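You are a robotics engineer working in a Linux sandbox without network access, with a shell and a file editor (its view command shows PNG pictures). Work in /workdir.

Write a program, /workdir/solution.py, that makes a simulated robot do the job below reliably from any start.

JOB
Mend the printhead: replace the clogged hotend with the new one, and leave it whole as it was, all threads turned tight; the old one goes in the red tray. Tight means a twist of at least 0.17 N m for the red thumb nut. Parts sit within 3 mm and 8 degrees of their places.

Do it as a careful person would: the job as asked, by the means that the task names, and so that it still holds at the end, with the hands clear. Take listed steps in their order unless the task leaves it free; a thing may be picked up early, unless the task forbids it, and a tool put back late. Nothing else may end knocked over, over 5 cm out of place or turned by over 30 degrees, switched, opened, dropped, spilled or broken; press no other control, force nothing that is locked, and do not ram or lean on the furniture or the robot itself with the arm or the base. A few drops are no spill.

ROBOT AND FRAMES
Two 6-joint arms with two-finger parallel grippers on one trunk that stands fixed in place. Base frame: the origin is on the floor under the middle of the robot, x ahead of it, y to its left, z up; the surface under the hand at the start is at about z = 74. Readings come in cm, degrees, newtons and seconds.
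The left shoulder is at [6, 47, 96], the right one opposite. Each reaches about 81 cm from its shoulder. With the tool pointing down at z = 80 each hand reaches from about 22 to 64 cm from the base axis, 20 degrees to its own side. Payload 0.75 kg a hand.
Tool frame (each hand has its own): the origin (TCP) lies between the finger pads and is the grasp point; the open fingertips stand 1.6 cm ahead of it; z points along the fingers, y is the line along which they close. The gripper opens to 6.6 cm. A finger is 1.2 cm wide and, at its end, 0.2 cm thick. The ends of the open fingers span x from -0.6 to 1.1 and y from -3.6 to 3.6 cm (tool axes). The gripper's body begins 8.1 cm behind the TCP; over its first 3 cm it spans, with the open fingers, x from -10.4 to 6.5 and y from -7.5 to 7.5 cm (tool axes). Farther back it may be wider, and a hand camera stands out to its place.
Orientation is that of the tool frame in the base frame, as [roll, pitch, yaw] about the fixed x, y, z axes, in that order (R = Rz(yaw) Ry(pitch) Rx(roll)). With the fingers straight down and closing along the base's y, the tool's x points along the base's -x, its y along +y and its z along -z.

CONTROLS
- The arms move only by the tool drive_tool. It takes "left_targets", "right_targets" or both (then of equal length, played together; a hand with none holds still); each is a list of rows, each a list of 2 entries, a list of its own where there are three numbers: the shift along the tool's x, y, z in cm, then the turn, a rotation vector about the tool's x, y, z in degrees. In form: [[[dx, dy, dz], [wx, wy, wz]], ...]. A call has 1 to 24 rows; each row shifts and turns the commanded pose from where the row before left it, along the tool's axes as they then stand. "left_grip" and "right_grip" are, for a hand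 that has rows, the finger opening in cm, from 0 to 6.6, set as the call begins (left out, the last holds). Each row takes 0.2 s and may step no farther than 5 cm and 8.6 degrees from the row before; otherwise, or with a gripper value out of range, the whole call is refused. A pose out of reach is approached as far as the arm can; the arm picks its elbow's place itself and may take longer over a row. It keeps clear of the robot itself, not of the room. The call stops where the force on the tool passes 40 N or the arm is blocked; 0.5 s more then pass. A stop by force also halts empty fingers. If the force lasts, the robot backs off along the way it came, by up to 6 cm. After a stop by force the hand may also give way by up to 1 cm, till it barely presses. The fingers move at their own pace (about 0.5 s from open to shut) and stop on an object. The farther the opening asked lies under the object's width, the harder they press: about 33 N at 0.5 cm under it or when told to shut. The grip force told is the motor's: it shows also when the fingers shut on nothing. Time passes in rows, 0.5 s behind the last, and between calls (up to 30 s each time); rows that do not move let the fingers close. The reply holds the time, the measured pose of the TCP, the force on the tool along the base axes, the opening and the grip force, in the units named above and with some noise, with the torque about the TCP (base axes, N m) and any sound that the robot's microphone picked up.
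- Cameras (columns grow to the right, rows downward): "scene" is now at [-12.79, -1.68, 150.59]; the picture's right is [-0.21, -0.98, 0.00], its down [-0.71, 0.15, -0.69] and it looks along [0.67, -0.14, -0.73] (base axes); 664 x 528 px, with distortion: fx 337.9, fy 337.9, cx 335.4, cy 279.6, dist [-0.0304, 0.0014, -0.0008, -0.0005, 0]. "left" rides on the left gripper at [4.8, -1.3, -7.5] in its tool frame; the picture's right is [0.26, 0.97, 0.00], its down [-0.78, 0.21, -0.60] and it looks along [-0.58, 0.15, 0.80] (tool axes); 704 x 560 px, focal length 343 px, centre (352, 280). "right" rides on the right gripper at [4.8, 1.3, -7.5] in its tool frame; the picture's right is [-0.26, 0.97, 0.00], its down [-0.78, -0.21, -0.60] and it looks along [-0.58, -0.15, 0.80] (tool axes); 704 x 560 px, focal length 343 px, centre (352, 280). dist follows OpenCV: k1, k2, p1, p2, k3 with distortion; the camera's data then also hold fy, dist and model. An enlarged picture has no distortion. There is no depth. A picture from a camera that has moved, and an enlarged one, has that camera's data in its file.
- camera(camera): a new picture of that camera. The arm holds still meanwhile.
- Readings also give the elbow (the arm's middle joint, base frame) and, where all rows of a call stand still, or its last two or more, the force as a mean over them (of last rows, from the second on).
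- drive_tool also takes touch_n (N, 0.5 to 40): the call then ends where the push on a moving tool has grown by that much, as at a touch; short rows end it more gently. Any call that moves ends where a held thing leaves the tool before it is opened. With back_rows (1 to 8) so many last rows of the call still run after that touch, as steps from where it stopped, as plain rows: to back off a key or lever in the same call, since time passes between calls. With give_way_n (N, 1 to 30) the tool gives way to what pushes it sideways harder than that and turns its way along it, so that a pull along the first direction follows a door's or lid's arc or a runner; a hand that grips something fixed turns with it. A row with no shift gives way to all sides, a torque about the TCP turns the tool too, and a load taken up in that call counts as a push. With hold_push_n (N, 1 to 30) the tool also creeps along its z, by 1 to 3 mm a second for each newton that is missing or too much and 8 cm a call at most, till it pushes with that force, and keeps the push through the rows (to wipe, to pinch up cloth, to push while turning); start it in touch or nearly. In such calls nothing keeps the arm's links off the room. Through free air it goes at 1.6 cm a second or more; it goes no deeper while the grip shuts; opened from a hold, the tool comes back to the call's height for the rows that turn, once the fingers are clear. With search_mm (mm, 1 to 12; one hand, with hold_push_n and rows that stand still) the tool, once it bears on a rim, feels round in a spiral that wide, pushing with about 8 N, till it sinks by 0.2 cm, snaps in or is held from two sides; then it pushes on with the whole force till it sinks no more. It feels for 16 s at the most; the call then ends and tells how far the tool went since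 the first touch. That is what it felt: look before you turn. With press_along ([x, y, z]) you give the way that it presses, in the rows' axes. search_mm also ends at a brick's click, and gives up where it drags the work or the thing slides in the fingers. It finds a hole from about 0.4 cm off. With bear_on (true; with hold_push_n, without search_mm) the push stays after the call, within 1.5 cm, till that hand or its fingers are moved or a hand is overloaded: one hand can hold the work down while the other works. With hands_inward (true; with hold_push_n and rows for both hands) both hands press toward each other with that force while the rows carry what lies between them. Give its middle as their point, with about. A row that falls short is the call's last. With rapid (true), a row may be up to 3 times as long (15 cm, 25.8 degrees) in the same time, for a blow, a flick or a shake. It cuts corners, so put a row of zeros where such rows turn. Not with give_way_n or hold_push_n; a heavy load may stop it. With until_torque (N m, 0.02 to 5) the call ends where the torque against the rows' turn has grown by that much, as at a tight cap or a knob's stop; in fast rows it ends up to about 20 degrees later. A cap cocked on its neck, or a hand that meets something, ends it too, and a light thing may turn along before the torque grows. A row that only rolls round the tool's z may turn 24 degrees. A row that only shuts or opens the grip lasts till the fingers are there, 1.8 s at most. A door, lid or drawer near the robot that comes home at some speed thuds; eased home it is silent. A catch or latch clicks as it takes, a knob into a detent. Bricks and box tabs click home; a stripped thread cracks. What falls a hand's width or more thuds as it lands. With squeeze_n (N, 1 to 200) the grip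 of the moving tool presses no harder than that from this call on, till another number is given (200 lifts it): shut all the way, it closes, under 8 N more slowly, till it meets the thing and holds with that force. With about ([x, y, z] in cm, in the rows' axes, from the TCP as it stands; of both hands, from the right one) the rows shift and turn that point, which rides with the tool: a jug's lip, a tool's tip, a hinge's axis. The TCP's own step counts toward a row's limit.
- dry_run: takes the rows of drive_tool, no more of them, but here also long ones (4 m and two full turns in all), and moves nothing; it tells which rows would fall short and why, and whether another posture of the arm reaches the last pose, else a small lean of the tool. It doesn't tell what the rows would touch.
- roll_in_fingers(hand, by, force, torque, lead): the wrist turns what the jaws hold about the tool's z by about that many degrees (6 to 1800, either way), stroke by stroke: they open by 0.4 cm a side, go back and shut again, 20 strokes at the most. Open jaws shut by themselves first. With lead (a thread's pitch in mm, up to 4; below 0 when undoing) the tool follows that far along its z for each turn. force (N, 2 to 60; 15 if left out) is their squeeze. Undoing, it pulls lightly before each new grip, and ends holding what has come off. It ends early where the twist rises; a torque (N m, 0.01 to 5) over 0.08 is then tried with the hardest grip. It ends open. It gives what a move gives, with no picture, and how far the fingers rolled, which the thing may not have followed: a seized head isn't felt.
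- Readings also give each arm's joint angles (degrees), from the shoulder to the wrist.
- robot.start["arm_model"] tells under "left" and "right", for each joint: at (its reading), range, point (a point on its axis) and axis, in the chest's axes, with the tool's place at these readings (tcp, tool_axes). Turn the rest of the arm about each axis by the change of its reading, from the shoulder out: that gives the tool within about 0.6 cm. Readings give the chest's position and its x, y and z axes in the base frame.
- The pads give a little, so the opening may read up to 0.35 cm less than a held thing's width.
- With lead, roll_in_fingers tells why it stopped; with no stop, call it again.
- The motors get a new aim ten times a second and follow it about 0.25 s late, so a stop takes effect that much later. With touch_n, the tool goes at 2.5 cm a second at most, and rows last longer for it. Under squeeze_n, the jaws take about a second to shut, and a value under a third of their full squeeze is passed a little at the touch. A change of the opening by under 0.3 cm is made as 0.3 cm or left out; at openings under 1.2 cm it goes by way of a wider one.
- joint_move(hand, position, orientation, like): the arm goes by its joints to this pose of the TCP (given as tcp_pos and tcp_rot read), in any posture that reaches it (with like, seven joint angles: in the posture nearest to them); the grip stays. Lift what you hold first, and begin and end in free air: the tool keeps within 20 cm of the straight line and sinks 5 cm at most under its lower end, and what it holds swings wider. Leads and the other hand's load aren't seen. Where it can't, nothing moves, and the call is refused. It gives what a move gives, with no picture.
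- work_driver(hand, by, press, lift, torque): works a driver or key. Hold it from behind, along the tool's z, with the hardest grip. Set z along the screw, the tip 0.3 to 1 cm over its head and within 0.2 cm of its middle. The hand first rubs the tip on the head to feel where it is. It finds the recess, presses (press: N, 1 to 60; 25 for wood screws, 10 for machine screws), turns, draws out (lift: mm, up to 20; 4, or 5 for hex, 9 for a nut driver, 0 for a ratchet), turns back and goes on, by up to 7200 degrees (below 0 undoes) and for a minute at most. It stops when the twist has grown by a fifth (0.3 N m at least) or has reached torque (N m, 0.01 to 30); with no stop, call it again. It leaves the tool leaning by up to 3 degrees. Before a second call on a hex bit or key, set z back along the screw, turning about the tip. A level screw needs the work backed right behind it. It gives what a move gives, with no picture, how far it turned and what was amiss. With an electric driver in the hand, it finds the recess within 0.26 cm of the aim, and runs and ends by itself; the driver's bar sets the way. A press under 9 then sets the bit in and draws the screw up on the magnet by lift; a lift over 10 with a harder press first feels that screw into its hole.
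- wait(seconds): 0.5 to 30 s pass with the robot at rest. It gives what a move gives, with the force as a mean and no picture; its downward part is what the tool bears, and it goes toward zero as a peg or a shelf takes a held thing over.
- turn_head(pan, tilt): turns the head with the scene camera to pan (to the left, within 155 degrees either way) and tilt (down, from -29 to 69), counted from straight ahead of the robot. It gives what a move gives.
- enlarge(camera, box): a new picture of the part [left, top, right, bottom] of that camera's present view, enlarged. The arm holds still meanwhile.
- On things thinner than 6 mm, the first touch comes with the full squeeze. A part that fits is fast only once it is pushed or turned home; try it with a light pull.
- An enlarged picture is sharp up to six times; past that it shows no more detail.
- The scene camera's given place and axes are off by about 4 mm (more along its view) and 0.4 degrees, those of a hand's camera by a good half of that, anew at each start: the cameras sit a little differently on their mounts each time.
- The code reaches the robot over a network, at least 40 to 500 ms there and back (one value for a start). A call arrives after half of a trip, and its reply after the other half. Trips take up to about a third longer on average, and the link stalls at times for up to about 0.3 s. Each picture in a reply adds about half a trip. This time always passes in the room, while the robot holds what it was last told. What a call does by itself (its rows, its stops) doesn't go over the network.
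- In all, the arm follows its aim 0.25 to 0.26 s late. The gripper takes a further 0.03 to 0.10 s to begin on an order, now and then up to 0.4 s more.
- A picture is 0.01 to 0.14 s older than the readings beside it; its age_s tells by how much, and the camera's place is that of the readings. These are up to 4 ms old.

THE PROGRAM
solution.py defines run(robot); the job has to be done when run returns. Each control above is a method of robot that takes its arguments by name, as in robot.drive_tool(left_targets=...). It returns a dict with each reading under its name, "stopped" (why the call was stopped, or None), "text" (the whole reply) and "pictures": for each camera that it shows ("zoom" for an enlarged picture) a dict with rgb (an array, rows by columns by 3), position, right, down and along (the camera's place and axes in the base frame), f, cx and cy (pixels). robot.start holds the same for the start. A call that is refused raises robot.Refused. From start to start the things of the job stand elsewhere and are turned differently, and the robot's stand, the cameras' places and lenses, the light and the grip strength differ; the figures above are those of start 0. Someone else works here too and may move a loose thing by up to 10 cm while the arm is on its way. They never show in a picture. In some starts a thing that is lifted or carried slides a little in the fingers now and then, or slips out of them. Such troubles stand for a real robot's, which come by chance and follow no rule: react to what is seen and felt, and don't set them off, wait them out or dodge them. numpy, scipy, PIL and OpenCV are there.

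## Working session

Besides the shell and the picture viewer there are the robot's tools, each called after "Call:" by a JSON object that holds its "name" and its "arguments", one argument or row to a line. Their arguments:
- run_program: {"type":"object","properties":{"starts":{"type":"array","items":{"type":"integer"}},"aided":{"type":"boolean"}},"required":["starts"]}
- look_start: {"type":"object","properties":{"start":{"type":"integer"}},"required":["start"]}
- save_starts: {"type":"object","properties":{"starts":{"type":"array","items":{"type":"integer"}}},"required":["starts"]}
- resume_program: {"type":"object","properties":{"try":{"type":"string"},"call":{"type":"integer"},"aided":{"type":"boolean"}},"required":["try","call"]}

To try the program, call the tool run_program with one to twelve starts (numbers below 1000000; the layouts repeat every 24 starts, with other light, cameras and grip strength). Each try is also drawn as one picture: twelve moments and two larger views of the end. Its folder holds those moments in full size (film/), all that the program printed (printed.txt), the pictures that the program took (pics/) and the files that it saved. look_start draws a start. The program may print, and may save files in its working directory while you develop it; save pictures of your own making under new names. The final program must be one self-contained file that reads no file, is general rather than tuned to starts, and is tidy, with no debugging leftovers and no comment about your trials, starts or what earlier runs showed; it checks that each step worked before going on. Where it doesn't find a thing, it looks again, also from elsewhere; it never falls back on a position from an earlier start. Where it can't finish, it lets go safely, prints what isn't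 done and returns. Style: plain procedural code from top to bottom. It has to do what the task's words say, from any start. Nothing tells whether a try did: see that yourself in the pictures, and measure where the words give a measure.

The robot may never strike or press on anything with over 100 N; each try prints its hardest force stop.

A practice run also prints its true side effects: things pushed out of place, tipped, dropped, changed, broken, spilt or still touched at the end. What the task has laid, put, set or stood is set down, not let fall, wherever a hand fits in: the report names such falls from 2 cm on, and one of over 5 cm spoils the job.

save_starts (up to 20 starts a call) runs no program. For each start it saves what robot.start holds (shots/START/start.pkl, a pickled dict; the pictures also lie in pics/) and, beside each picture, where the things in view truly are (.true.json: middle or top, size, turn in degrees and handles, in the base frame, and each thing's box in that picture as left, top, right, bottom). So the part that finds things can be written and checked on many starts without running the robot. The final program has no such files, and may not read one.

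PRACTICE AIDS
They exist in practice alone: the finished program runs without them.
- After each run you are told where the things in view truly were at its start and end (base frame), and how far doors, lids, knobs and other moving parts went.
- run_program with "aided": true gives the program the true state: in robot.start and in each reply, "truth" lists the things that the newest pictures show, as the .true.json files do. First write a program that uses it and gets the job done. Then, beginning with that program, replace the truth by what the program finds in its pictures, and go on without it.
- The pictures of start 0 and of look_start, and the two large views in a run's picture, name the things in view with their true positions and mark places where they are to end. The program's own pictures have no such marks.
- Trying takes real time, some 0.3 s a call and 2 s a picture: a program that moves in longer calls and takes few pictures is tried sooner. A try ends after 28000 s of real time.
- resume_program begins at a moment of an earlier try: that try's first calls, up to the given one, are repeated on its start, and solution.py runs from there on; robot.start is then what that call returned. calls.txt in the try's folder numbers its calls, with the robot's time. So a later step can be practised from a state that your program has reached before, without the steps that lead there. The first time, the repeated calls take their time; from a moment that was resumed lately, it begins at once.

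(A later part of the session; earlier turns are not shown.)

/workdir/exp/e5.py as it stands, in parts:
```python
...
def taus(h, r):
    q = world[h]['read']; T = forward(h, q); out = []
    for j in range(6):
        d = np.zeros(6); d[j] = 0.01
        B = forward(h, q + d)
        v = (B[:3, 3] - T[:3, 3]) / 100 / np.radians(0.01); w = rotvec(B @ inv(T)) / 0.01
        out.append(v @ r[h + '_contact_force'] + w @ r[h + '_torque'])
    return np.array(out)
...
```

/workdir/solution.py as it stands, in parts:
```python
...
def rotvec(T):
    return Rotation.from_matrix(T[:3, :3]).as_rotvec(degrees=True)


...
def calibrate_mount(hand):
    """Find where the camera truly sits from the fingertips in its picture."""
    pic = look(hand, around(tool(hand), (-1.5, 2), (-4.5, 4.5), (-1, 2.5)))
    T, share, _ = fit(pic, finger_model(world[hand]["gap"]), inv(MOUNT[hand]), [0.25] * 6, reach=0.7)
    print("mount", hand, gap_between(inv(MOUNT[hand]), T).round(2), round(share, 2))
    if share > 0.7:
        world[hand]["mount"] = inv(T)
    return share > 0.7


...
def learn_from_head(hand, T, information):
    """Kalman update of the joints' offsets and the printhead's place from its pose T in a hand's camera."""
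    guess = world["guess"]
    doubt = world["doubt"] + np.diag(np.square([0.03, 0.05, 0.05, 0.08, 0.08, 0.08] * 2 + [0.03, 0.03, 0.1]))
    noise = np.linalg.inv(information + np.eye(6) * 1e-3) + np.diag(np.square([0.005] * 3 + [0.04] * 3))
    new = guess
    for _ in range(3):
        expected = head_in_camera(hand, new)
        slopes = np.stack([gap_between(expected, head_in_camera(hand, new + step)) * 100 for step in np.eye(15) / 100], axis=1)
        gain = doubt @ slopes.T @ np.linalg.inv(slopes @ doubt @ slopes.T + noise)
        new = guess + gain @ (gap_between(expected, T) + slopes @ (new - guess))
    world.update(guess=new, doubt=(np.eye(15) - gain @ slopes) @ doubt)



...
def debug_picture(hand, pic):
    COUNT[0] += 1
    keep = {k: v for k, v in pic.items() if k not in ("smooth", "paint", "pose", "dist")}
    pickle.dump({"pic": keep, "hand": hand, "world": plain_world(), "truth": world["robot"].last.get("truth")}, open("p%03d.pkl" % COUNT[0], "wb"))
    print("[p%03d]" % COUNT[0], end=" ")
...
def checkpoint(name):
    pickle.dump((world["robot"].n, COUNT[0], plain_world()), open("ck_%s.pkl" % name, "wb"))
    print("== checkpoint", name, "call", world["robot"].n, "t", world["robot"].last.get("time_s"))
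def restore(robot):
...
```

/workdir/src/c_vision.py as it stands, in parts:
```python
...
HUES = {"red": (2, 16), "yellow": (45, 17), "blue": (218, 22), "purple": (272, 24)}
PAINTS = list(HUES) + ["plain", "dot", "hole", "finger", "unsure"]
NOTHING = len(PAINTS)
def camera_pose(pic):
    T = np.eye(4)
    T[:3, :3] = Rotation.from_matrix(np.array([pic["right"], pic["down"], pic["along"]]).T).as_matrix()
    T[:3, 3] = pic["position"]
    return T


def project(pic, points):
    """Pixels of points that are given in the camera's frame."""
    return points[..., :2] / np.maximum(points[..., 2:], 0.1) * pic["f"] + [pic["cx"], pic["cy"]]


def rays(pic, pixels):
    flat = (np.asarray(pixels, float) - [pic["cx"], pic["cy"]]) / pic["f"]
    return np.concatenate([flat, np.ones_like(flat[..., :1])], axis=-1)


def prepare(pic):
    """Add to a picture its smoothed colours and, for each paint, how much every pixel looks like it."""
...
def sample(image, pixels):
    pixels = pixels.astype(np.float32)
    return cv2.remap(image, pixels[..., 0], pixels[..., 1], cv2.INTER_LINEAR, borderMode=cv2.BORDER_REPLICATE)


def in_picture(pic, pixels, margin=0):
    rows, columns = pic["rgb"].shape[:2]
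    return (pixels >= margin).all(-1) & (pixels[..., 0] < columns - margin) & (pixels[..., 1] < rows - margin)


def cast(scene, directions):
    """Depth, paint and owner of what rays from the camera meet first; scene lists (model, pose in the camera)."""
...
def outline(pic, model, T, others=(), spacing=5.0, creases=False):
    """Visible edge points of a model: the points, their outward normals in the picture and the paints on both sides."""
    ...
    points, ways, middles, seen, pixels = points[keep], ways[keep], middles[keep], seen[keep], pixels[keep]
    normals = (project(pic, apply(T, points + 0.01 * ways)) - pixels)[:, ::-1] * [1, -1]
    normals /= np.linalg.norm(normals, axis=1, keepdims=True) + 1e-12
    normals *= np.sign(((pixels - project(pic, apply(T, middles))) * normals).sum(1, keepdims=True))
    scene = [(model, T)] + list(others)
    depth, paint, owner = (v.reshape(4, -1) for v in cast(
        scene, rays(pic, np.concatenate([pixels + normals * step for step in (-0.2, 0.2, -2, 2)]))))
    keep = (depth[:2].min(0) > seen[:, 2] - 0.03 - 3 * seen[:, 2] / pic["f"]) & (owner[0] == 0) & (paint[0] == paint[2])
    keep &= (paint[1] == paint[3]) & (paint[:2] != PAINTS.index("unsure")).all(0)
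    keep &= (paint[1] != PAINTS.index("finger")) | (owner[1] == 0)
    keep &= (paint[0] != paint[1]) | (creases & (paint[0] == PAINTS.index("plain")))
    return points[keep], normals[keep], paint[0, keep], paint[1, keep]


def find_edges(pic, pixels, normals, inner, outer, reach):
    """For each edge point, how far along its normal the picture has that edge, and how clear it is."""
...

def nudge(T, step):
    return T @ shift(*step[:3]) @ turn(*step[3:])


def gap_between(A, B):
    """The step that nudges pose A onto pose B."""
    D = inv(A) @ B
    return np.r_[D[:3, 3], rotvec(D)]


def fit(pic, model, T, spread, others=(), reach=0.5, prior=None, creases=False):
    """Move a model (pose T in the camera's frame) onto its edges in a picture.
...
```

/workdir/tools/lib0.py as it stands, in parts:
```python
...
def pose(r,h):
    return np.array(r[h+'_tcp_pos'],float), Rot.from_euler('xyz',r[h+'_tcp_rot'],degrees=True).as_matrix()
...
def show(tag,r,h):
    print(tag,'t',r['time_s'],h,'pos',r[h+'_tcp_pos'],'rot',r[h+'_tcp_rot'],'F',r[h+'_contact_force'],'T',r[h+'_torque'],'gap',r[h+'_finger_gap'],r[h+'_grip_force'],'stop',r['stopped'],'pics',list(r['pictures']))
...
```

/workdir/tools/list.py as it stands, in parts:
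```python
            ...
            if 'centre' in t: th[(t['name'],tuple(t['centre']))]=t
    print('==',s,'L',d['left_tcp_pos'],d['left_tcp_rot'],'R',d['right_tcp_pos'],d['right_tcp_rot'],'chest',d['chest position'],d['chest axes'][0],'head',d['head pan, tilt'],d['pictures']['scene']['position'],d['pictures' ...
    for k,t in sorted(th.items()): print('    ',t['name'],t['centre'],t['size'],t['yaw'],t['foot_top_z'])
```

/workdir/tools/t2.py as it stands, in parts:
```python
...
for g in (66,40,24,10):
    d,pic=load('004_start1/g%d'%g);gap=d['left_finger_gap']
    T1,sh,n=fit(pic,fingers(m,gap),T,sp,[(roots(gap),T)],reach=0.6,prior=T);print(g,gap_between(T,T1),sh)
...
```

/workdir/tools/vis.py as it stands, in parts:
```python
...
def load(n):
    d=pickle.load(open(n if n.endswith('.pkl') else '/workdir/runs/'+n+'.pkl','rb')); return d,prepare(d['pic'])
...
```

```bash
cd /workdir && cat exp/e7.py exp/e8.py exp/e9.py exp/e10.py tools/vis.py tools/show.py tools/top2.py
```

```text
def run(robot):
    begin(Counted(robot))
    s = robot.start
    t = thing(s, 'printhead')[0]
    world['guess'][12:] = t['centre'][0], t['centre'][1], t['yaw']
    h = 'left'
    move('right', shift(30, -35, 100) @ STRAIGHT_DOWN)
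    calibrate_mount(h)
    P = apply(head_pose(), [0, 0, 4])
    for yaw, pitch in ((-45, 10), (10, 10), (-100, 5)):
        move(h, view_pose(h, P, yaw, pitch, 21)); see_head(h, reach=1.5)
    checkpoint('cal')
    side = -1
    N = lambda z, spin: with_spin(h, head_pose() @ shift(side * 3.1, 1.35, z) @ STRAIGHT_DOWN, spin)
    settle(h, N(10.5, -150), grip=3.2, within=0.15); see_head(h)
    settle(h, N(6.65 + 1.72, -150), speed=0.7); see_head(h)
    checkpoint('at_nut')
    z = 0
    rest = BARE + COVER + nut_model(M0, -side * 3.1, 1.35, 5.4)
    for i in range(8):
        r = grip(h, 0, squeeze_n=25); show('grip', r, h)
        r = spin_to(h, 0); show('turn', r, h)
        pic, T = see_head(h, rest, others=[(NUT, shift(side * 3.1, 1.35, 5.4 + z))])
        Tn, share, _ = fit(pic, NUT, T @ shift(side * 3.1, 1.35, 5.4 + z), [0.1, 0.1, 0.5, 3, 3, 0.01], [fingers_seen(h), (rest, T)], reach=0.3)
        print('  nut', round(share, 2), gap_between(T @ shift(side * 3.1, 1.35, 5.4), Tn), 'tool', gap_between(head_pose() @ shift(side * 3.1, 1.35, 6.65 + 1.72), tool(h))[:3], [(t['centre'], t['yaw']) for t in thing(world['robot'].last, 'red thumb nut')])
        z = gap_between(T @ shift(side * 3.1, 1.35, 5.4), Tn)[2]
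        r = spin_to(h, 150); show('turn', r, h); print(extra(r))
        checkpoint('stroke%d' % i)
        grip(h, 2.9)
        spin_to(h, -150)
        settle(h, N(6.65 + 1.72 + z, -150), speed=0.7, within=0.08)
def nuts(): return [(t['centre'], t['yaw'], t['tilt']) for t in thing(world['robot'].last, 'red thumb nut')]
def up(h, dz, **k): return move(h, shift(z=dz) @ tool(h), **k)
def put_nut(h, xy):
    up(h, 3)
    T = with_spin(h, shift(*xy, TABLE_Z + 1.25 + 1.72) @ STRAIGHT_DOWN, 50)
    move(h, shift(z=9) @ T); settle(h, shift(z=1.5) @ T, within=0.15)
    r = move(h, shift(z=-0.3) @ T, speed=0.4, learn=False); show('put', r, h)
    look(h, around(tool(h), (-3, 3), (-3, 3), (0, 3)))
    grip(h, 3.4); up(h, 6)
    look(h, around(shift(*xy, TABLE_Z), (-3, 3), (-3, 3), (0, 3))); print(nuts())
def run(robot):
    restore(robot); h = 'left'
    for dz in (0.4, 0.6, 1.5):
        r = up(h, dz, speed=0.4); show('lift', r, h); see_head(h, BARE + COVER); print(nuts())
    put_nut(h, (31, 17))
    side = 1
    N = lambda z, spin: with_spin(h, head_pose() @ shift(side * 3.1, 1.35, z) @ STRAIGHT_DOWN, spin)
    move(h, N(12, 0)); settle(h, N(10.5, -165), grip=3.2, within=0.15); see_head(h, BARE + COVER + nut_model(M0, 3.1, 1.35, 5.4))
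    for i in range(7):
        settle(h, N(6.65 + 1.72 + i * 0.09, -165), speed=0.7, within=0.08)
        r = grip(h, 0, squeeze_n=25)
        r = spin_to(h, 165); show('turn', r, h)
        if i < 6: grip(h, 2.9); spin_to(h, -165)
    checkpoint('b_off')
    for dz in (0.4, 0.6, 1.5):
        r = up(h, dz, speed=0.4); show('lift', r, h); see_head(h, BARE + COVER); print(nuts())
    put_nut(h, (37, 16))
    checkpoint('nuts_off')
    P = apply(head_pose(), [0, 0, 4]); grip(h, 6.6)
    for yaw, pitch in ((-45, 10), (30, 0), (-100, -10)):
        move(h, view_pose(h, P, yaw, pitch, 19)); see_head(h, BARE + COVER)
    C = lambda z: head_pose() @ shift(0, -1.15, z) @ turn(z=90) @ STRAIGHT_DOWN
    settle(h, C(9), grip=4.6); see_head(h, BARE + COVER)
    settle(h, C(5.6), speed=0.7); see_head(h, BARE + COVER)
    checkpoint('at_cover')
    r = grip(h, 0, squeeze_n=20); show('grip', r, h)
    for dz in (0.5, 1, 1.5, 2):
        r = up(h, dz, speed=0.4); show('lift', r, h); see_head(h, BARE); print(gap_between(C(5.6), tool(h)))
    checkpoint('cover_up')
def tr(n): return [(t['centre'], t['yaw'], t['tilt']) for t in thing(world['robot'].last, n)]
def up(h, dz, **k): return move(h, shift(z=dz) @ tool(h), **k)
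def run(robot):
    restore(robot); h = 'left'
    up(h, 4)
    T = shift(47, 15, TABLE_Z + 5.6 - 1.85) @ turn(z=20) @ STRAIGHT_DOWN
    move(h, shift(z=10) @ T); settle(h, shift(z=1.5) @ T, within=0.15)
    r = move(h, shift(z=-0.3) @ T, speed=0.4, learn=False); show('put', r, h)
    grip(h, 4.8); up(h, 6); grip(h, 6.6)
    look(h, around(shift(47, 15, TABLE_Z), (-5, 5), (-5, 5), (0, 5))); print(tr('fan cover'))
    checkpoint('cover_off')
    P = apply(head_pose(), [0, 0, 4])
    views = ((-45, 10), (30, 0), (-100, -10), (110, -10), (170, -15))
    for yaw, pitch in views:
        move(h, view_pose(h, P, yaw, pitch, 18)); see_head(h, BARE)
    C = lambda z: head_pose() @ shift(0, -0.8, z) @ turn(z=90) @ STRAIGHT_DOWN
    settle(h, C(9), grip=3.6); see_head(h, BARE)
    settle(h, C(4.2), speed=0.7); see_head(h, BARE)
    checkpoint('at_hotend')
    r = grip(h, 0, squeeze_n=20); show('grip', r, h)
    for z in (4.7, 5.7, 7, 9):
        r = move(h, C(z), speed=0.4); show('lift', r, h); see_head(h, BARE); print(gap_between(C(4.2), tool(h)), tr('clogged hotend'), tr('printhead'))
    checkpoint('hotend_up')
    up(h, 3)
    T = shift(31, -7, TABLE_Z + 1.1 + 0.8) @ turn(z=20) @ STRAIGHT_DOWN
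    move(h, shift(z=10) @ T); settle(h, shift(z=1.5) @ T, within=0.15)
    r = move(h, shift(z=-0.3) @ T, speed=0.4, learn=False); show('put', r, h)
    grip(h, 3.6); up(h, 5); grip(h, 6.6)
    look(h, around(shift(31, -7, TABLE_Z), (-4, 4), (-4, 4), (0, 3))); print(tr('clogged hotend'))
    up(h, 6)
    checkpoint('hotend_off')
    for yaw, pitch in views:
        move(h, view_pose(h, P, yaw, pitch, 18)); see_head(h, BARE)
    t = thing(robot.camera(camera='scene'), 'new hotend')[0]; print(t)
    for yaw, pitch in ((120, 10), (40, 0), (-40, 0), (-100, 10)):
        move(h, view_pose(h, t['centre'], yaw, pitch, 17)); look(h, around(shift(*t['centre']), (-3.5, 3.5), (-3.5, 3.5), (-1, 1)))
    checkpoint('seen_new')
def run(robot):
    begin(Counted(robot))
    print({h: [(j['range']) for j in robot.start['arm_model'][h]['joints']] if 'joints' in robot.start['arm_model'][h] else robot.start['arm_model'][h] for h in SIDE})
    for h in SIDE: move(h, shift(28, 42 * SIDE[h], 102) @ STRAIGHT_DOWN, speed=4.5)
    robot.turn_head(pan=5, tilt=52)
    pic = world['robot'].camera(camera='scene')['pictures']['scene']
    debug_picture('scene', prepare(pic))
    u = project(pic, apply(inv(camera_pose(pic)), [(x, y, 74) for x in (20, 68) for y in (-38, 55)]))
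    print(u)
    pic = world['robot'].enlarge(camera='scene', box=[int(v) for v in np.r_[u.min(0), u.max(0)]])['pictures']['zoom']
    print(pic['rgb'].shape, pic['f'])
    debug_picture('scene', prepare(pic))
import sys,pickle,numpy as np,cv2
np.set_printoptions(precision=2,suppress=True,linewidth=200)
import glob
for f in sorted(glob.glob('/workdir/src/[a-y]_*.py')): exec(compile(open(f).read(),f,'exec'))
def load(n):
    d=pickle.load(open(n if n.endswith('.pkl') else '/workdir/runs/'+n+'.pkl','rb')); return d,prepare(d['pic'])
def draw(pic,items,out=None,sc=1,gamma=0.8,creases=False):
    im=((pic['rgb'][:,:,::-1]/255.)**gamma*255).astype(np.uint8).copy()
    if sc!=1: im=cv2.resize(im,None,fx=sc,fy=sc,interpolation=cv2.INTER_CUBIC)
    for model,T,others in items:
        P,n,i,o=outline(pic,model,T,others,4,creases)
        if not len(P): continue
        u=project(pic,apply(T,P)); off,cl=find_edges(pic,u,n,i,o,4)
        for a,b,c in zip(u,off,cl):
            cv2.circle(im,tuple(np.round((a+0.5)*sc*16-8).astype(int)),14,(0,255,0) if abs(b)<1.5 and c>0.12 else (255,255,0) if c>0.12 else (255,0,255),-1,cv2.LINE_AA,4)
    if out: cv2.imwrite(out,im)
    return im
def wire(pic,model,T,im=None,col=(0,255,0)):
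    if im is None: im=((pic['rgb'][:,:,::-1]/255.)**0.7*255).astype(np.uint8).copy()
    eye=np.r_[inv(T)[:3,3],1]
    for p in model:
        e=p['edges']; fr=np.c_[e[:,6:10]@eye>0,e[:,10:14]@eye>0]; e=e[fr.any(1) if len(e)<=18 else fr[:,0]!=fr[:,1]]
        for x in e:
            X=apply(T,x[:6].reshape(2,3))
            if (X[:,2]>0.5).all():
                u=project(pic,X); cv2.line(im,tuple((u[0]*16).astype(int)),tuple((u[1]*16).astype(int)),col,1,cv2.LINE_AA,4)
    return im
def grid(ims,cols,out='/workdir/view/a.png',sc=1):
    h=max(i.shape[0] for i in ims);w=max(i.shape[1] for i in ims)
    W=np.zeros((h*((len(ims)+cols-1)//cols),w*cols,3),np.uint8)
    for k,i in enumerate(ims): W[h*(k//cols):h*(k//cols)+i.shape[0],w*(k%cols):w*(k%cols)+i.shape[1]]=i
    if sc!=1: W=cv2.resize(W,None,fx=sc,fy=sc,interpolation=cv2.INTER_AREA)
    cv2.imwrite(out,W)
from scipy.optimize import least_squares
def refine(maker,m,keys,views,spread,rounds=3,reach=4,creases=False,verbose=True,mw=0.3):
    """views: list of dict(pic,T,others(T)->list,prior,arg)"""
    m=dict(m); m00=np.array([m[k] for k in keys])
    mk=lambda m,v: maker(m,*v.get('arg',()))
    for rd in range(rounds):
        H=np.diag(np.ones(len(keys))/mw**2); g=-H@(np.array([m[k] for k in keys])-m00); allr=[]
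        cache={}
        for v in views:
            a=v.get('arg',())
            if a not in cache: cache[a]=(mk(m,v),[np.concatenate([p['points'] for p in mk(dict(m,**{k:m[k]+0.01}),v)]) for k in keys])
            model,dV=cache[a]; V=np.concatenate([p['points'] for p in model])
            pic=v['pic']; oth=v.get('others',lambda T:[])
            T,sh,n=fit(pic,model,v['T'],spread,oth(v['T']),reach=0.15,prior=v.get('prior'),creases=creases); v['T']=T; v['share']=sh
            P,N,i,o=outline(pic,model,T,oth(T),4,creases)
            if len(P)<10: continue
            u=project(pic,apply(T,P)); off,cl=find_edges(pic,u,N,i,o,reach)
            E=np.concatenate([p['edges'][:,:6] for p in model]); base=np.concatenate([[sum(len(q['points']) for q in model[:k])]*len(p['edges']) for k,p in enumerate(model)]); own=np.concatenate([[k]*len(p['edges']) for k,p in enumerate(model)])
            d=E[:,3:]-E[:,:3]; t=np.clip(((P[:,None]-E[None,:,:3])*d).sum(2)/(d*d).sum(1),0,1)
            dist=np.linalg.norm(E[None,:,:3]+t[...,None]*d-P[:,None],axis=2); e=dist.argmin(1); t=t[np.arange(len(P)),e]
            ia=np.array([base[k]+np.linalg.norm(model[own[k]]['points']-E[k,:3],axis=1).argmin() for k in e]); ib=np.array([base[k]+np.linalg.norm(model[own[k]]['points']-E[k,3:],axis=1).argmin() for k in e])
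            Jm=np.stack([((project(pic,apply(T,W[ia]*(1-t[:,None])+W[ib]*t[:,None]))-u)*N).sum(1)*100 for W in dV],1)
            Jp=np.stack([((project(pic,apply(nudge(T,s),P))-u)*N).sum(1)*1000 for s in np.eye(6)/1000],1)
            w=cl*(cl>0.12)/(1+(off/(reach/2.5))**2)**2/4
            S=np.diag(1/np.square(spread)); pr=gap_between(v.get('prior',T) if v.get('prior') is not None else T,T)
            A=Jp.T@(Jp*w[:,None])+S; B=Jp.T@(Jm*w[:,None]); gp=Jp.T@(w*off)-S@pr
            H+=Jm.T@(Jm*w[:,None])-B.T@np.linalg.solve(A,B); g+=Jm.T@(w*off)-B.T@np.linalg.solve(A,gp); allr+=list(off[cl>0.12])
        st=np.linalg.solve(H,g)
        for k,s in zip(keys,st): m[k]+=s
        if verbose and rd==rounds-1:
            sd=np.sqrt(np.diag(np.linalg.inv(H)))
            print('med',round(float(np.median(np.abs(allr))),2),'share',round(float(np.mean([v['share'] for v in views])),2),' '.join('%s=%.3f(%d)'%(k,m[k],s*1000) for k,s in zip(keys,sd)))
    return m
def tool_of(d,h):
    T=np.eye(4);T[:3,:3]=Rotation.from_euler('xyz',d[h+'_tcp_rot'],degrees=True).as_matrix();T[:3,3]=d[h+'_tcp_pos'];return T
exec(open('/workdir/tools/vis.py').read())
import sys
ims=[]
for n in sys.argv[3:]:
    d,pic=load(n); im=((pic['rgb'][:,:,::-1]/255.)**0.75*255).astype(np.uint8).copy(); cv2.putText(im,n[-4:],(3,24),0,0.9,(0,255,255),2); ims.append(im)
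grid(ims,int(sys.argv[1]),sc=float(sys.argv[2]))
exec(open('/workdir/tools/vis.py').read())
ims=[]
for s in (0,2,5,8,9,11,12,13,15,20,22,23):
    d,pic=load('013_start%d/p002'%s)
    xs=np.arange(70,16,-0.25); ys=np.arange(50,-35,-0.25)
    P=np.stack(list(np.meshgrid(xs,ys,indexing='ij'))+[np.full((len(xs),len(ys)),74.)],-1)
    u=project(pic,apply(inv(pic['pose']),P)); im=sample(pic['rgb'],u)[:,:,::-1].copy()
    g=np.log(sample(pic['smooth'],u)**2+0.03)
    e=np.abs(cv2.GaussianBlur(g,(0,0),0.8)-cv2.GaussianBlur(g,(0,0),1.6)).max(2)
    ims+= [np.vstack([im,cv2.cvtColor(np.clip(e/0.04*255,0,255).astype(np.uint8),cv2.COLOR_GRAY2BGR)])]
grid(ims,4)
```

```bash
cd /workdir && cat tools/t7.py tools/t6.py | head -80; ls runs/012_start1 runs/013_start0 shots/0; cat shots/0/*scene*.true.json | head -120; nproc; free -g
```

```text
exec(open('/workdir/tools/vis.py').read())
def setw(d): world.clear(); world.update(d['world'])
def hm(m):
    parts = [box((-m['px'], m['px']), (m['pF'], m['pB']), (m['p0'], m['pz']), "purple"), box((-m['ax'],m['ax']),(m['a0'],m['a1']),(m['pz'],m['az']),'red'),
             box((-1.7, 1.7), (2.15, 5.5), (m['pz'], 4.3), "unsure"), box((-2.6, 2.6), (1.15, 1.55), (m['pz'], 4.0), "unsure")]
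    for side in (-1, 1):
        parts += [post(side * m['dx'], y, (m['dz'] - 0.02, m['dz']), m['dr'], "dot", 16) for y in (m['dF'], m['dB'])]
        parts += [post(side * 3.1, 1.35, (m['pz'], m['cz0']), m['pr'], "purple"), post(side*3.1,1.35,(m['cz0'],m['st']),m['sr2'],'plain',16)]
    return parts
m=dict(M0,ax=0.8,a0=-3.3,a1=-2.35,az=2.6,st=6.1,sr2=0.29)
views=[]
for n in (48,49,50,51,52):
    d,pic=load('012_start1/p%03d'%n); setw(d)
    T=head_in_camera('left',world['guess']); f=fingers_seen('left')
    T,sh,_=fit(pic,hm(m),T,[2,2,2,6,6,6],[f],reach=0.3); views.append(dict(pic=pic,T=T,others=lambda T,f=f:[f],T0=head_in_camera('left',world['guess']))); print(gap_between(views[-1]['T0'],T),sh)
m=refine(hm,m,'px pF pB p0 dx dF dB dz dr cz0 pr ax a0 a1 az st sr2'.split(),views,[2,2,2,6,6,6],rounds=5,mw=0.1)
for v in views: print(gap_between(v['T0'],v['T']))
grid([draw(v['pic'],[(hm(m),v['T'],v['others'](0))]) for v in views[:4]],2)
exec(open('/workdir/tools/vis.py').read())
def setw(d): world.clear(); world.update(d['world'])
H=dict(H0,f0=-0.97,f1=1.645,fr=1.09,g0=2.05,g1=2.65,bx=0.98,b0=-2.44,b1=-1.32)
HOT=hotend_model(H); BARE=head_model(M0)
for n in (36,37,38,39,40,41,42):
    d,pic=load('012_start1/p%03d'%n); setw(d)
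    T,sh,_=fit(pic,BARE,head_in_camera('left',world['guess']),[2,2,2,6,6,6],[fingers_seen('left')],reach=0.3)
    bare2=[p for p in BARE if p['paint']!=PAINTS.index('unsure') and p['paint']!='unsure']
    T2,sh2,_=fit(pic,HOT,T@shift(0,-0.95,3.4),[1,1,1,5,5,5],[fingers_seen('left'),(bare2,T)],reach=0.3,creases=True)
    print(n,round(sh,2),round(sh2,2),gap_between(T,T2))
ims=[]
wall=[box((s*0.68,s*2.4),(1.2,1.6),(1.75,4.1),'purple') for s in(-1,1)]+[box((-0.68,0.68),(1.2,1.6),(1.75,2.8),'purple'),box((-0.7,0.7),(-3.2,-2.4),(1.75,2.6),'red')]+[post(s*3.1,1.35,(4.67,6.4),0.3,'red') for s in(-1,1)]+[box((-1.5,1.5),(2.4,5.4),(1.75,4.4),'red')]
for n in (48,49,50,51):
    d,pic=load('012_start1/p%03d'%n); setw(d)
    T,sh,_=fit(pic,BARE,head_in_camera('left',world['guess']),[2,2,2,6,6,6],[fingers_seen('left')],reach=0.3)
    c=project(pic,apply(T,[0,1.35,3.5])); x0,y0=int(c[0]-170),int(c[1]-150); s=2.4
    im=cv2.resize(((pic['rgb'][y0:y0+300,x0:x0+340,::-1]/255.)**0.5*255).astype(np.uint8),None,fx=s,fy=s,interpolation=cv2.INTER_CUBIC)
    p2=dict(pic,f=pic['f']*s,cx=(pic['cx']-x0+0.5)*s-0.5,cy=(pic['cy']-y0+0.5)*s-0.5)
    ims.append(wire(p2,wall,T,im))
grid(ims,2)
runs/012_start1:
calls.txt
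ck_at_hotend.pkl
ck_cover_off.pkl
ck_hotend_off.pkl
ck_hotend_up.pkl
ck_seen_new.pkl
film
film.png
p035.pkl
p036.pkl
p037.pkl
p038.pkl
p039.pkl
p040.pkl
p041.pkl
p042.pkl
p043.pkl
p044.pkl
p045.pkl
p046.pkl
p047.pkl
p048.pkl
p049.pkl
p050.pkl
p051.pkl
p052.pkl
p053.pkl
p054.pkl
p055.pkl
p056.pkl
pics
printed.txt
solution.py

runs/013_start0:
calls.txt
film
film.png
p001.pkl
p002.pkl
pics
printed.txt
solution.py

shots/0:
pics
start.pkl
2
               total        used        free      shared  buff/cache   available
Mem:               3           0           3           0           0           3
Swap:              0           0           0cat: 'shots/0/*scene*.true.json': No such file or directory
```

```bash
cd /workdir && python3 tools/show.py 3 0.7 013_start0/p002 013_start2/p002 013_start15/p002 013_start22/p002 013_start23/p002 013_start9/p002
```

```text
(no output)
```

View /workdir/view/a.png

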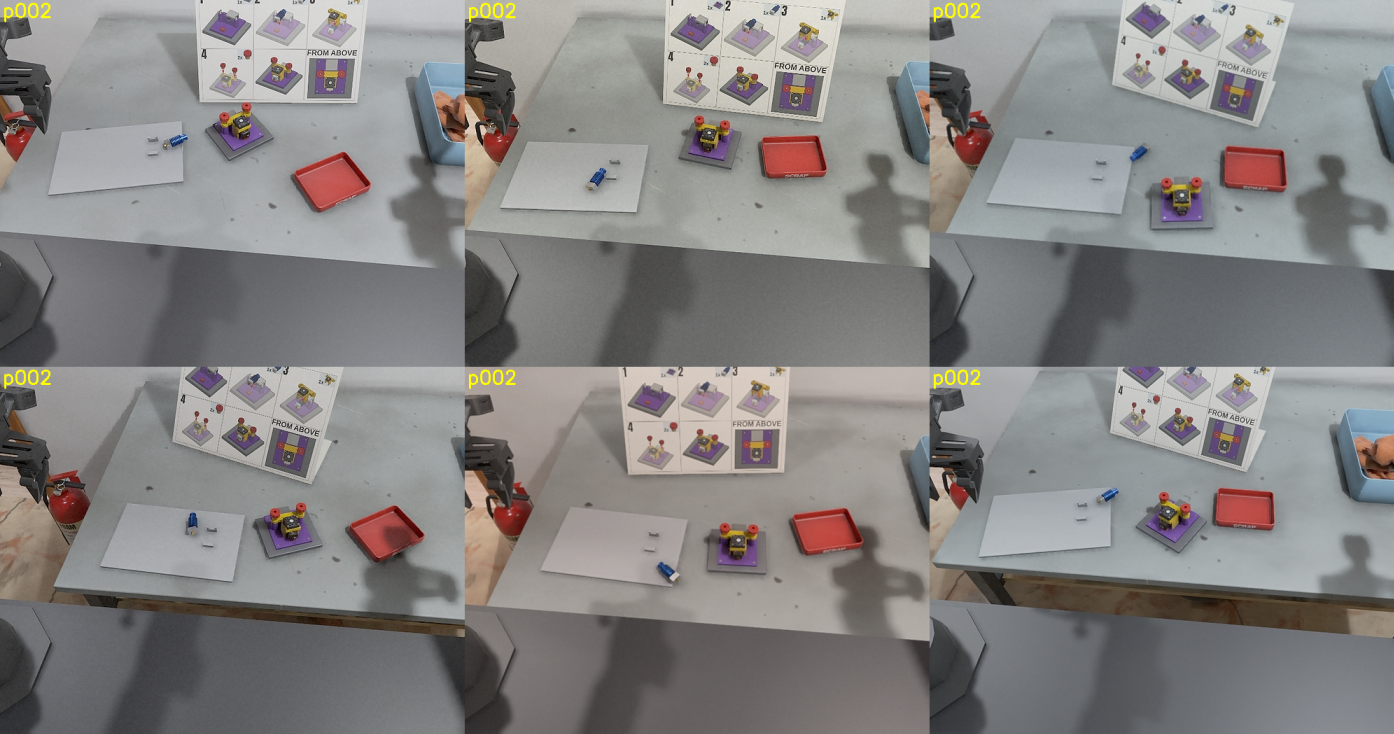

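```bash
cd /workdir && python3 tools/show.py 3 0.66 012_start1/p036 012_start1/p042 012_start1/p045 012_start1/p047 012_start1/p053 012_start1/p055; ls shots/0/pics; python3 -c "
import json
for t in json.load(open('shots/0/pics/000_scene.true.json'))['things'] if isinstance(json.load(open('shots/0/pics/000_scene.true.json')),dict) else json.load(open('shots/0/pics/000_scene.true.json')): print(t)"; tail -5 runs/012_start1/calls.txt
```

```text
000_left.json
000_left.png
000_left.true.json
000_right.json
000_right.png
000_right.true.json
000_scene.json
000_scene.png
000_scene.true.json
{'name': 'printhead', 'centre': [53.2, 10.1, 77.1], 'size': [13.0, 11.6, 6.2], 'yaw': -52.0, 'tilt': 0, 'foot_top_z': [74.0, 80.2], 'box': [220, 281, 281, 329]}
{'name': 'new hotend', 'centre': [48.5, 25.2, 75.7], 'size': [2.2, 6.1, 2.2], 'yaw': -143.0, 'tilt': 0, 'foot_top_z': [74.6, 76.8], 'box': [184, 314, 205, 332]}
{'name': 'fan cover', 'centre': [53.1, 10.0, 78.1], 'size': [8.2, 5.1, 4.6], 'yaw': -52.0, 'tilt': 0, 'foot_top_z': [75.8, 80.4], 'box': [232, 282, 259, 307]}
{'name': 'red thumb nut', 'centre': [52.4, 13.4, 80.6], 'size': [2.4, 2.4, 2.3], 'yaw': -52.0, 'tilt': 0, 'foot_top_z': [79.4, 81.7], 'box': [229, 288, 239, 298]}
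{'name': 'red thumb nut', 'centre': [56.2, 8.5, 80.6], 'size': [2.4, 2.4, 2.3], 'yaw': -52.0, 'tilt': 0, 'foot_top_z': [79.4, 81.7], 'box': [247, 275, 256, 285]}
{'name': 'clogged hotend', 'centre': [52.4, 9.5, 77.4], 'size': [2.2, 6.1, 2.2], 'yaw': -52.0, 'tilt': 0, 'foot_top_z': [76.3, 78.5], 'box': [250, 298, 260, 307]}
{'name': 'red tray', 'top': [40.4, -12.3, 74.4], 'size': [12.8, 9.8], 'yaw': -59.0}
{'name': 'red tray', 'centre': [40.4, -12.3, 75.2], 'size': [14.0, 11.0, 2.5], 'yaw': -59.0, 'tilt': 0, 'foot_top_z': [74.0, 76.5], 'box': [304, 298, 367, 353]}
{'name': 'spares board', 'centre': [43.9, 37.8, 75.1], 'size': [30.0, 19.0, 2.2], 'yaw': -78.0, 'tilt': 0, 'foot_top_z': [74.0, 76.2], 'box': [79, 303, 209, 403]}
232 396.0 s enlarge
233 399.7 s drive_tool
234 399.9 s enlarge
235 402.8 s drive_tool
236 403.0 s enlarge
```

View /workdir/view/a.png

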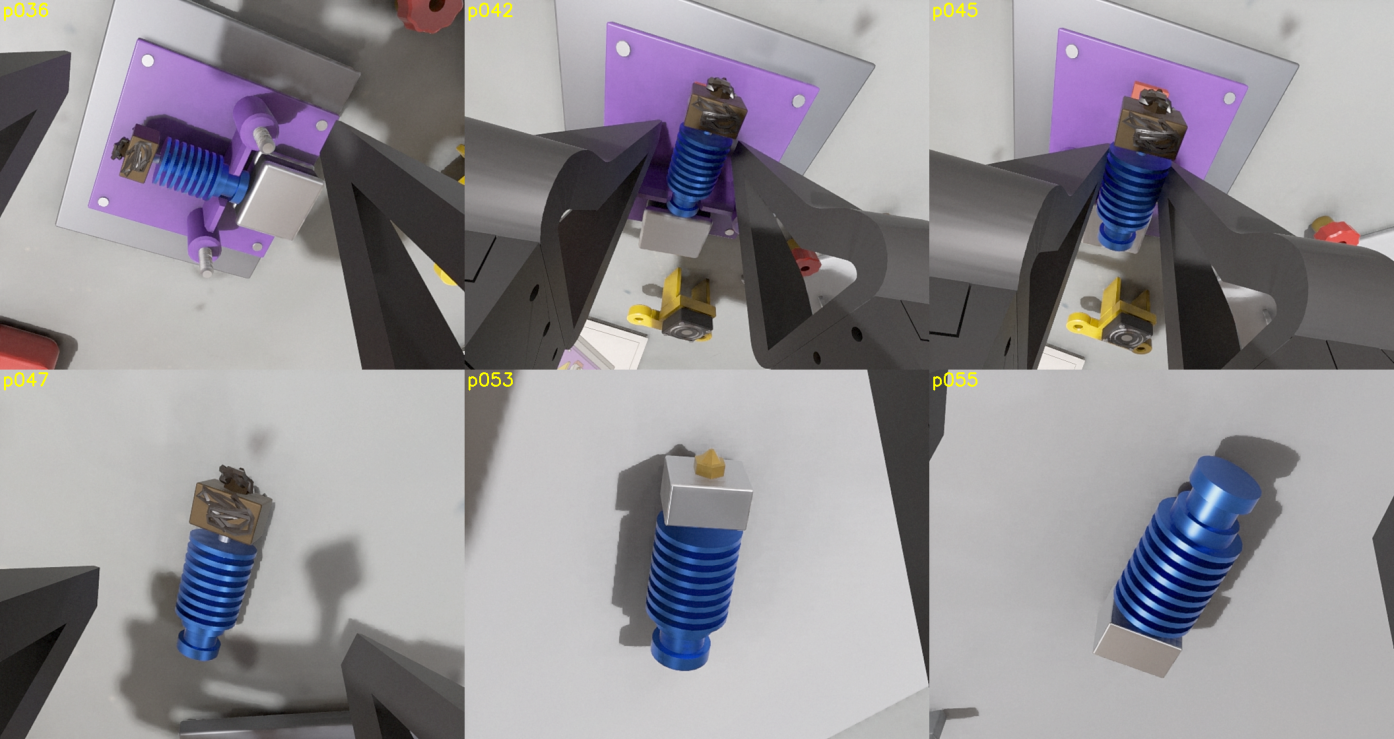

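```bash
cd /workdir && mkdir -p old && cp -r src old/src_v0 && cp -r exp old/exp_v0 && cat > src/a_geom.py <<'EOF'
"""Swap the clogged hotend of a printhead for the new one.

Lengths are in cm, angles in degrees; poses are 4 x 4 matrices.  The arms' readings are too rough for
this job, so every part is measured in the hand camera by fitting a small solid model to its edges.
"""
import cv2
import numpy as np
from scipy.spatial import ConvexHull
from scipy.spatial.transform import Rotation

TABLE_Z = 74.0


class Mishap(Exception):
    """Something went wrong that is worth another try."""


class GiveUp(Exception):
    """A step cannot be done."""


# ---------------------------------------------------------------- poses

def shift(x=0.0, y=0.0, z=0.0):
    T = np.eye(4)
    T[:3, 3] = x, y, z
    return T


def turn(x=0.0, y=0.0, z=0.0):
    T = np.eye(4)
    T[:3, :3] = cv2.Rodrigues(np.radians([float(x), float(y), float(z)]))[0]
    return T


def inv(T):
    return np.linalg.inv(T)


def apply(T, points):
    return np.asarray(points, float) @ T[:3, :3].T + T[:3, 3]


def norm(v):
    return float(np.linalg.norm(v))


def heading(v):
    return np.degrees(np.arctan2(v[..., 1], v[..., 0]))


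def wrap(angle):
    return (angle + 180) % 360 - 180


def tilt(T):
    """How far a pose's z leans from the z of the frame that it is given in."""
    return np.degrees(np.arccos(np.clip(T[..., 2, 2], -1, 1)))


def moved_to(T, position):
    T = T.copy()
    T[:3, 3] = position
    return T


def nudge(T, step):
    return T @ shift(*step[:3]) @ turn(*step[3:])


def gap_between(A, B):
    """The step that nudges pose A onto pose B."""
    D = inv(A) @ B
    return np.r_[D[:3, 3], Rotation.from_matrix(D[:3, :3]).as_rotvec(degrees=True)]


STRAIGHT_DOWN = turn(y=180)

EOF
cat > src/b_models.py <<'EOF'

# ---------------------------------------------------------------- solid models

def solid(points, paint):
    """A convex solid: its planes, and its edges with the two planes that meet in each."""
    points = np.asarray(points, float)
    hull = ConvexHull(points)
    eq = hull.equations
    edges = [np.r_[points[np.delete(corners, k)].ravel(), eq[i], eq[j]]
             for i, (corners, others) in enumerate(zip(hull.simplices, hull.neighbors))
             for k, j in enumerate(others) if j > i and eq[i, :3] @ eq[j, :3] < 0.9999]
    middle = (points.min(0) + points.max(0)) / 2
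    return {"paint": paint, "planes": np.unique(eq.round(5), axis=0), "edges": np.array(edges), "points": points,
            "middle": middle, "radius": np.linalg.norm(points - middle, axis=1).max()}


def corners_of(xs, ys, zs):
    return np.array([(x, y, z) for x in xs for y in ys for z in zs], float)


def box(xs, ys, zs, paint):
    return solid(corners_of(xs, ys, zs), paint)


def post(x, y, zs, radius, paint, sides=24):
    """A cylinder along z."""
    r = radius * 2 / (1 + np.cos(np.pi / sides))
    return solid([(x + r * np.cos(t), y + r * np.sin(t), z)
                  for t in np.arange(sides) * 2 * np.pi / sides for z in zs], paint)


def roller(ys, radius, paint, sides=24):
    """A cylinder round the y axis."""
    return solid(post(0, 0, ys, radius, paint, sides)["points"][:, [0, 2, 1]], paint)


def points_of(model):
    return np.concatenate([part["points"] for part in model])


def finger_model(gap):
    """Both fingers in the tool's frame; only their ends are exact."""
    end = np.r_[corners_of((0.87, -0.14), (0.04, 0.14), [1.72]), corners_of((1.48, -1.44), (0.39, 2.3), [-2])]
    root = [(x, y, z) for x, z in ((1.6, -1.9), (-1.55, -1.9), (2.9, -3.9), (3.2, -6.5), (-3, -6.5)) for y in (0.3, 3.2)]
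    return [solid([(x, side * (gap / 2 + y), z) for x, y, z in points], paint)
            for side in (-1, 1) for points, paint in ((end, "finger"), (root, "unsure"))]


def gripper_points(gap):
    """Points all over the open fingers and the front of the gripper's body."""
    ends = [np.linspace(tip, top, 9) for tip, top in zip(corners_of((-0.2, 0.35, 0.9), (0, 0.15), [1.72]),
                                                         corners_of((-1.5, 0, 1.5), (0.4, 2.3), [-2]))]
    finger = np.concatenate(ends + [corners_of((-2, 0, 2), (0.4, 3), (-3, -4.5, -6))]) + [0, gap / 2, 0]
    return np.r_[finger, finger * [1, -1, 1], corners_of(np.linspace(-10.4, 6.5, 11), np.linspace(-7.5, 7.5, 10), [-8.1])]


def holds(middle, spins, rolls=(0,)):
    """Tool poses in a part's frame that pinch it at the given height, leaning by all sorts of angles."""
    leans = (0, 8, 16, 24, 32, 45, 60, 75, 90, 105, 120, 135, 150, 165)
    return np.array([shift(z=middle) @ turn(y=roll) @ turn(z=spin) @ STRAIGHT_DOWN @ turn(y=lean) @ shift(z=-1.15)
                     for roll in rolls for spin in spins for lean in sorted({s * a for a in leans for s in (-1, 1)})])


# The printhead's frame lies on the table under its middle, with x along its two studs and the nozzle toward -y.
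STUDS = [(-3.1, 1.35), (3.1, 1.35)]
HEAD = {
    "model": [box((-6.5, 6.5), (-5.8, 5.8), (0, 1.24), "base"),
              box((-4.38, 4.38), (-4.43, 5.54), (1.24, 1.75), "purple"),
              box((-0.78, 0.78), (-3.31, -2.42), (1.75, 2.56), "red"),
              box((-1.7, 1.7), (2.15, 5.5), (1.75, 4.3), "unsure"),
              box((-2.6, 2.6), (1.15, 1.55), (1.75, 4.0), "unsure")]
    + [post(x, y, (1.88, 1.9), 0.257, "dot", 16) for x in (-3.695, 3.695) for y in (-3.747, 4.85)]
    + [post(x, y, (1.75, 4.65), 0.77, "purple") for x, y in STUDS]
    + [post(x, y, (4.65, 6.11), 0.29, "plain", 16) for x, y in STUDS],
    "paint": "purple", "size": 6.0, "rests": [turn()]}
TRAY = {
    "model": [box((-7, 7), (-5.5, 5.5), (0, 0.4), "red")]
    + [box((6.4 * s, 7 * s), (-5.5, 5.5), (0.4, 2.5), "red") for s in (-1, 1)]
    + [box((-6.4, 6.4), (4.9 * s, 5.5 * s), (0.4, 2.5), "red") for s in (-1, 1)],
    "paint": "red", "size": 8.0, "rests": [turn()]}
NUT = {
    "model": [post(0, 0, (0.166, 1.15), 1.135, "red"), post(0, 0, (-1.15, 0.166), 0.7, "yellow"),
              post(0, 0, (1.14, 1.153), 0.328, "hole", 16)],
    "paint": "red", "size": 1.6, "rests": [turn(), turn(x=90), turn(x=180)],
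    "width": 2.25, "holds": holds(0.67, range(0, 360, 30))}
COVER = {
    "model": [box((-3.1, 3.1), (1.69, 3.31), (0.27, 0.97), "yellow"),
              box((-1.73, 1.73), (-1.59, 1.7), (0.225, 1.13), "yellow"),
              box((-1.485, 1.485), (-1.485, 1.485), (1.13, 1.93), "plain"), post(0, 0, (2.02, 2.04), 0.43, "dot")]
    + [post(3.1 * s, 2.5, (0.27, 0.97), 1.0, "yellow") for s in (-1, 1)]
    + [box((1.13 * s, 1.74 * s), (-0.87, 1.565), (-2.55, 0.225), "yellow") for s in (-1, 1)]
    + [post(x, y, (2.08, 2.1), 0.2, "dot", 12) for x in (-1.2, 1.2) for y in (-1.2, 1.2)],
    "paint": "yellow", "size": 4.5, "rests": [turn(), turn(x=90), turn(x=180), turn(x=-90)],
    "width": 3.47, "holds": holds(0, (-90, 90))}
HOTEND = {
    "model": [roller((-0.97, 1.645), 1.09, "blue"), roller((1.645, 2.05), 0.8, "blue"), roller((2.05, 2.65), 0.6, "blue"),
              roller((2.65, 3.05), 0.8, "blue"), box((-0.98, 0.98), (-2.44, -1.32), (-0.8, 0.8), "plain"),
              roller((-3.04, -2.44), 0.42, "unsure", 8), roller((-1.32, -0.97), 0.5, "unsure", 8)],
    "paint": "blue", "size": 3.2, "rests": [turn(), turn(y=90)],
    "width": 2.1, "holds": holds(0, (-90, 90), (0, -9, 9, -18, 18, -45, 45, -70, 70, -90, 90))}
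NUTS = ["first nut", "second nut"]
KINDS = {"printhead": HEAD, "tray": TRAY, "cover": COVER, "old hotend": HOTEND, "new hotend": HOTEND,
         NUTS[0]: NUT, NUTS[1]: NUT}
HOMES = {"cover": shift(0, -1.15, 4.4), "old hotend": shift(0, -1.0, 3.4), "new hotend": shift(0, -1.0, 3.4),
         NUTS[0]: shift(*STUDS[0], 6.55), NUTS[1]: shift(*STUDS[1], 6.55)}
THREAD_LENGTH, THREAD_PITCH = 0.6, 0.1

EOF
python3 - <<'EOF'
import re
s=open('/workdir/src/c_vision.py').read()
s=s.replace('''PAINTS = list(HUES) + ["plain", "dot", "hole", "finger", "unsure"]''','''PAINTS = list(HUES) + ["plain", "dot", "hole", "finger", "base", "unsure"]''')
s=s.replace('''    keep &= (paint[1] == paint[3]) & (paint[:2] != PAINTS.index("unsure")).all(0)
''','''    keep &= (paint[1] == paint[3]) & (paint[:2] != PAINTS.index("unsure")).all(0) & (paint[0] != PAINTS.index("base"))
''')
s=s.replace('''def nudge(T, step):
    return T @ shift(*step[:3]) @ turn(*step[3:])


def gap_between(A, B):
    """The step that nudges pose A onto pose B."""
    D = inv(A) @ B
    return np.r_[D[:3, 3], rotvec(D)]


''','')
open('/workdir/src/c_vision.py','w').write(s)
EOF
cat > src/d_arm.py <<'EOF'

# ---------------------------------------------------------------- the arms' geometry

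SIDE = {"left": 1, "right": -1}
SHOULDER = {hand: np.array([6.0, 47.0 * side, 96.0]) for hand, side in SIDE.items()}
ELBOW_OFFSET, UPPER_ARM, FOREARM, HAND = 5.955, 30.0, 30.0, 19.97
MOUNT = {"left": shift(4.83, -1.255, -7.5) @ turn(-31.17, -23.98, 72.45),
         "right": shift(4.83, 1.255, -7.5) @ turn(-25.70, -33.36, 100.81)}


def forward(hand, q):
    s = -SIDE[hand]
    return (shift(*SHOULDER[hand]) @ turn(z=s * q[0]) @ turn(y=q[1]) @ shift(ELBOW_OFFSET, 0, UPPER_ARM) @ turn(y=q[2])
            @ shift(z=FOREARM) @ turn(z=s * q[3]) @ turn(y=q[4]) @ turn(z=s * q[5]) @ shift(z=HAND))


def joints_for(hand, T):
    """The six joint angles for a tool pose, or a stack of them, with the arm stretched where it is out of reach."""
    s = -SIDE[hand]
    wrist = T[..., :3, 3] - HAND * T[..., :3, 2] - SHOULDER[hand]
    upper, skew = np.hypot(ELBOW_OFFSET, UPPER_ARM), np.degrees(np.arctan2(ELBOW_OFFSET, UPPER_ARM))
    bend = np.arccos(np.clip(((wrist ** 2).sum(-1) - upper ** 2 - FOREARM ** 2) / (2 * upper * FOREARM), -1, 1))
    shoulder = np.degrees(np.arctan2(np.hypot(wrist[..., 0], wrist[..., 1]), wrist[..., 2])
                          - np.arctan2(FOREARM * np.sin(bend), upper + FOREARM * np.cos(bend))) - skew
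    waist, elbow = heading(wrist), np.degrees(bend) + skew
    forearm = Rotation.from_euler("ZY", np.stack([waist, shoulder + elbow], -1), degrees=True)
    roll, pitch, spin = (forearm.inv() * Rotation.from_matrix(T[..., :3, :3])).as_euler("ZYZ", degrees=True).T
    return np.stack([s * waist, shoulder, elbow, s * roll, pitch, s * spin], -1)

EOF
cat > src/e_move.py <<'EOF'

# ---------------------------------------------------------------- moving

PLAY = np.array([0.06, 0.75, 0.2, 0.1, 0.15, 0.2])
LEAST_STEP = np.array([0.03, 0.08, 0.08, 0.08, 0.08, 0.2])
HEAD_DOUBT = np.square([1.5, 1.5, 6])
world = {}
things = {}


def begin(robot):
    """The guess holds both arms' joint offsets and then the printhead's x, y and yaw; the doubt is its covariance."""
    world.update(robot=robot, guess=np.zeros(15),
                 doubt=np.diag(np.r_[np.square([1.5, 1.5, 1.5, 3, 3, 3] * 2), HEAD_DOUBT]))
    for hand in SIDE:
        world[hand] = {"mount": MOUNT[hand], "lens": robot.start["pictures"][hand], "bias": np.zeros(6), "adrift": False,
                       "aim": joints_for(hand, tool_reading(robot.start, hand))}
    take_readings(robot.start)
    for name in KINDS:
        things[name] = {"on": "printhead", "pose": HOMES.get(name, np.eye(4)), "lost": False}
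    for name in ("tray", "new hotend"):
        things[name]["on"] = "table"
    for name in ("printhead", "tray", "new hotend"):
        things[name].update(pose=np.eye(4), lost=True)


def tool_reading(reply, hand):
    T = shift(*reply[hand + "_tcp_pos"])
    by_joints = forward(hand, np.delete(reply[hand + "_joint angles"], 2))
    told = Rotation.from_euler("xyz", reply[hand + "_tcp_rot"], degrees=True).as_matrix()
    T[:3, :3] = Rotation.from_matrix([told, by_joints[:3, :3]]).mean().as_matrix()
    return T


def take_readings(reply):
    for hand in SIDE:
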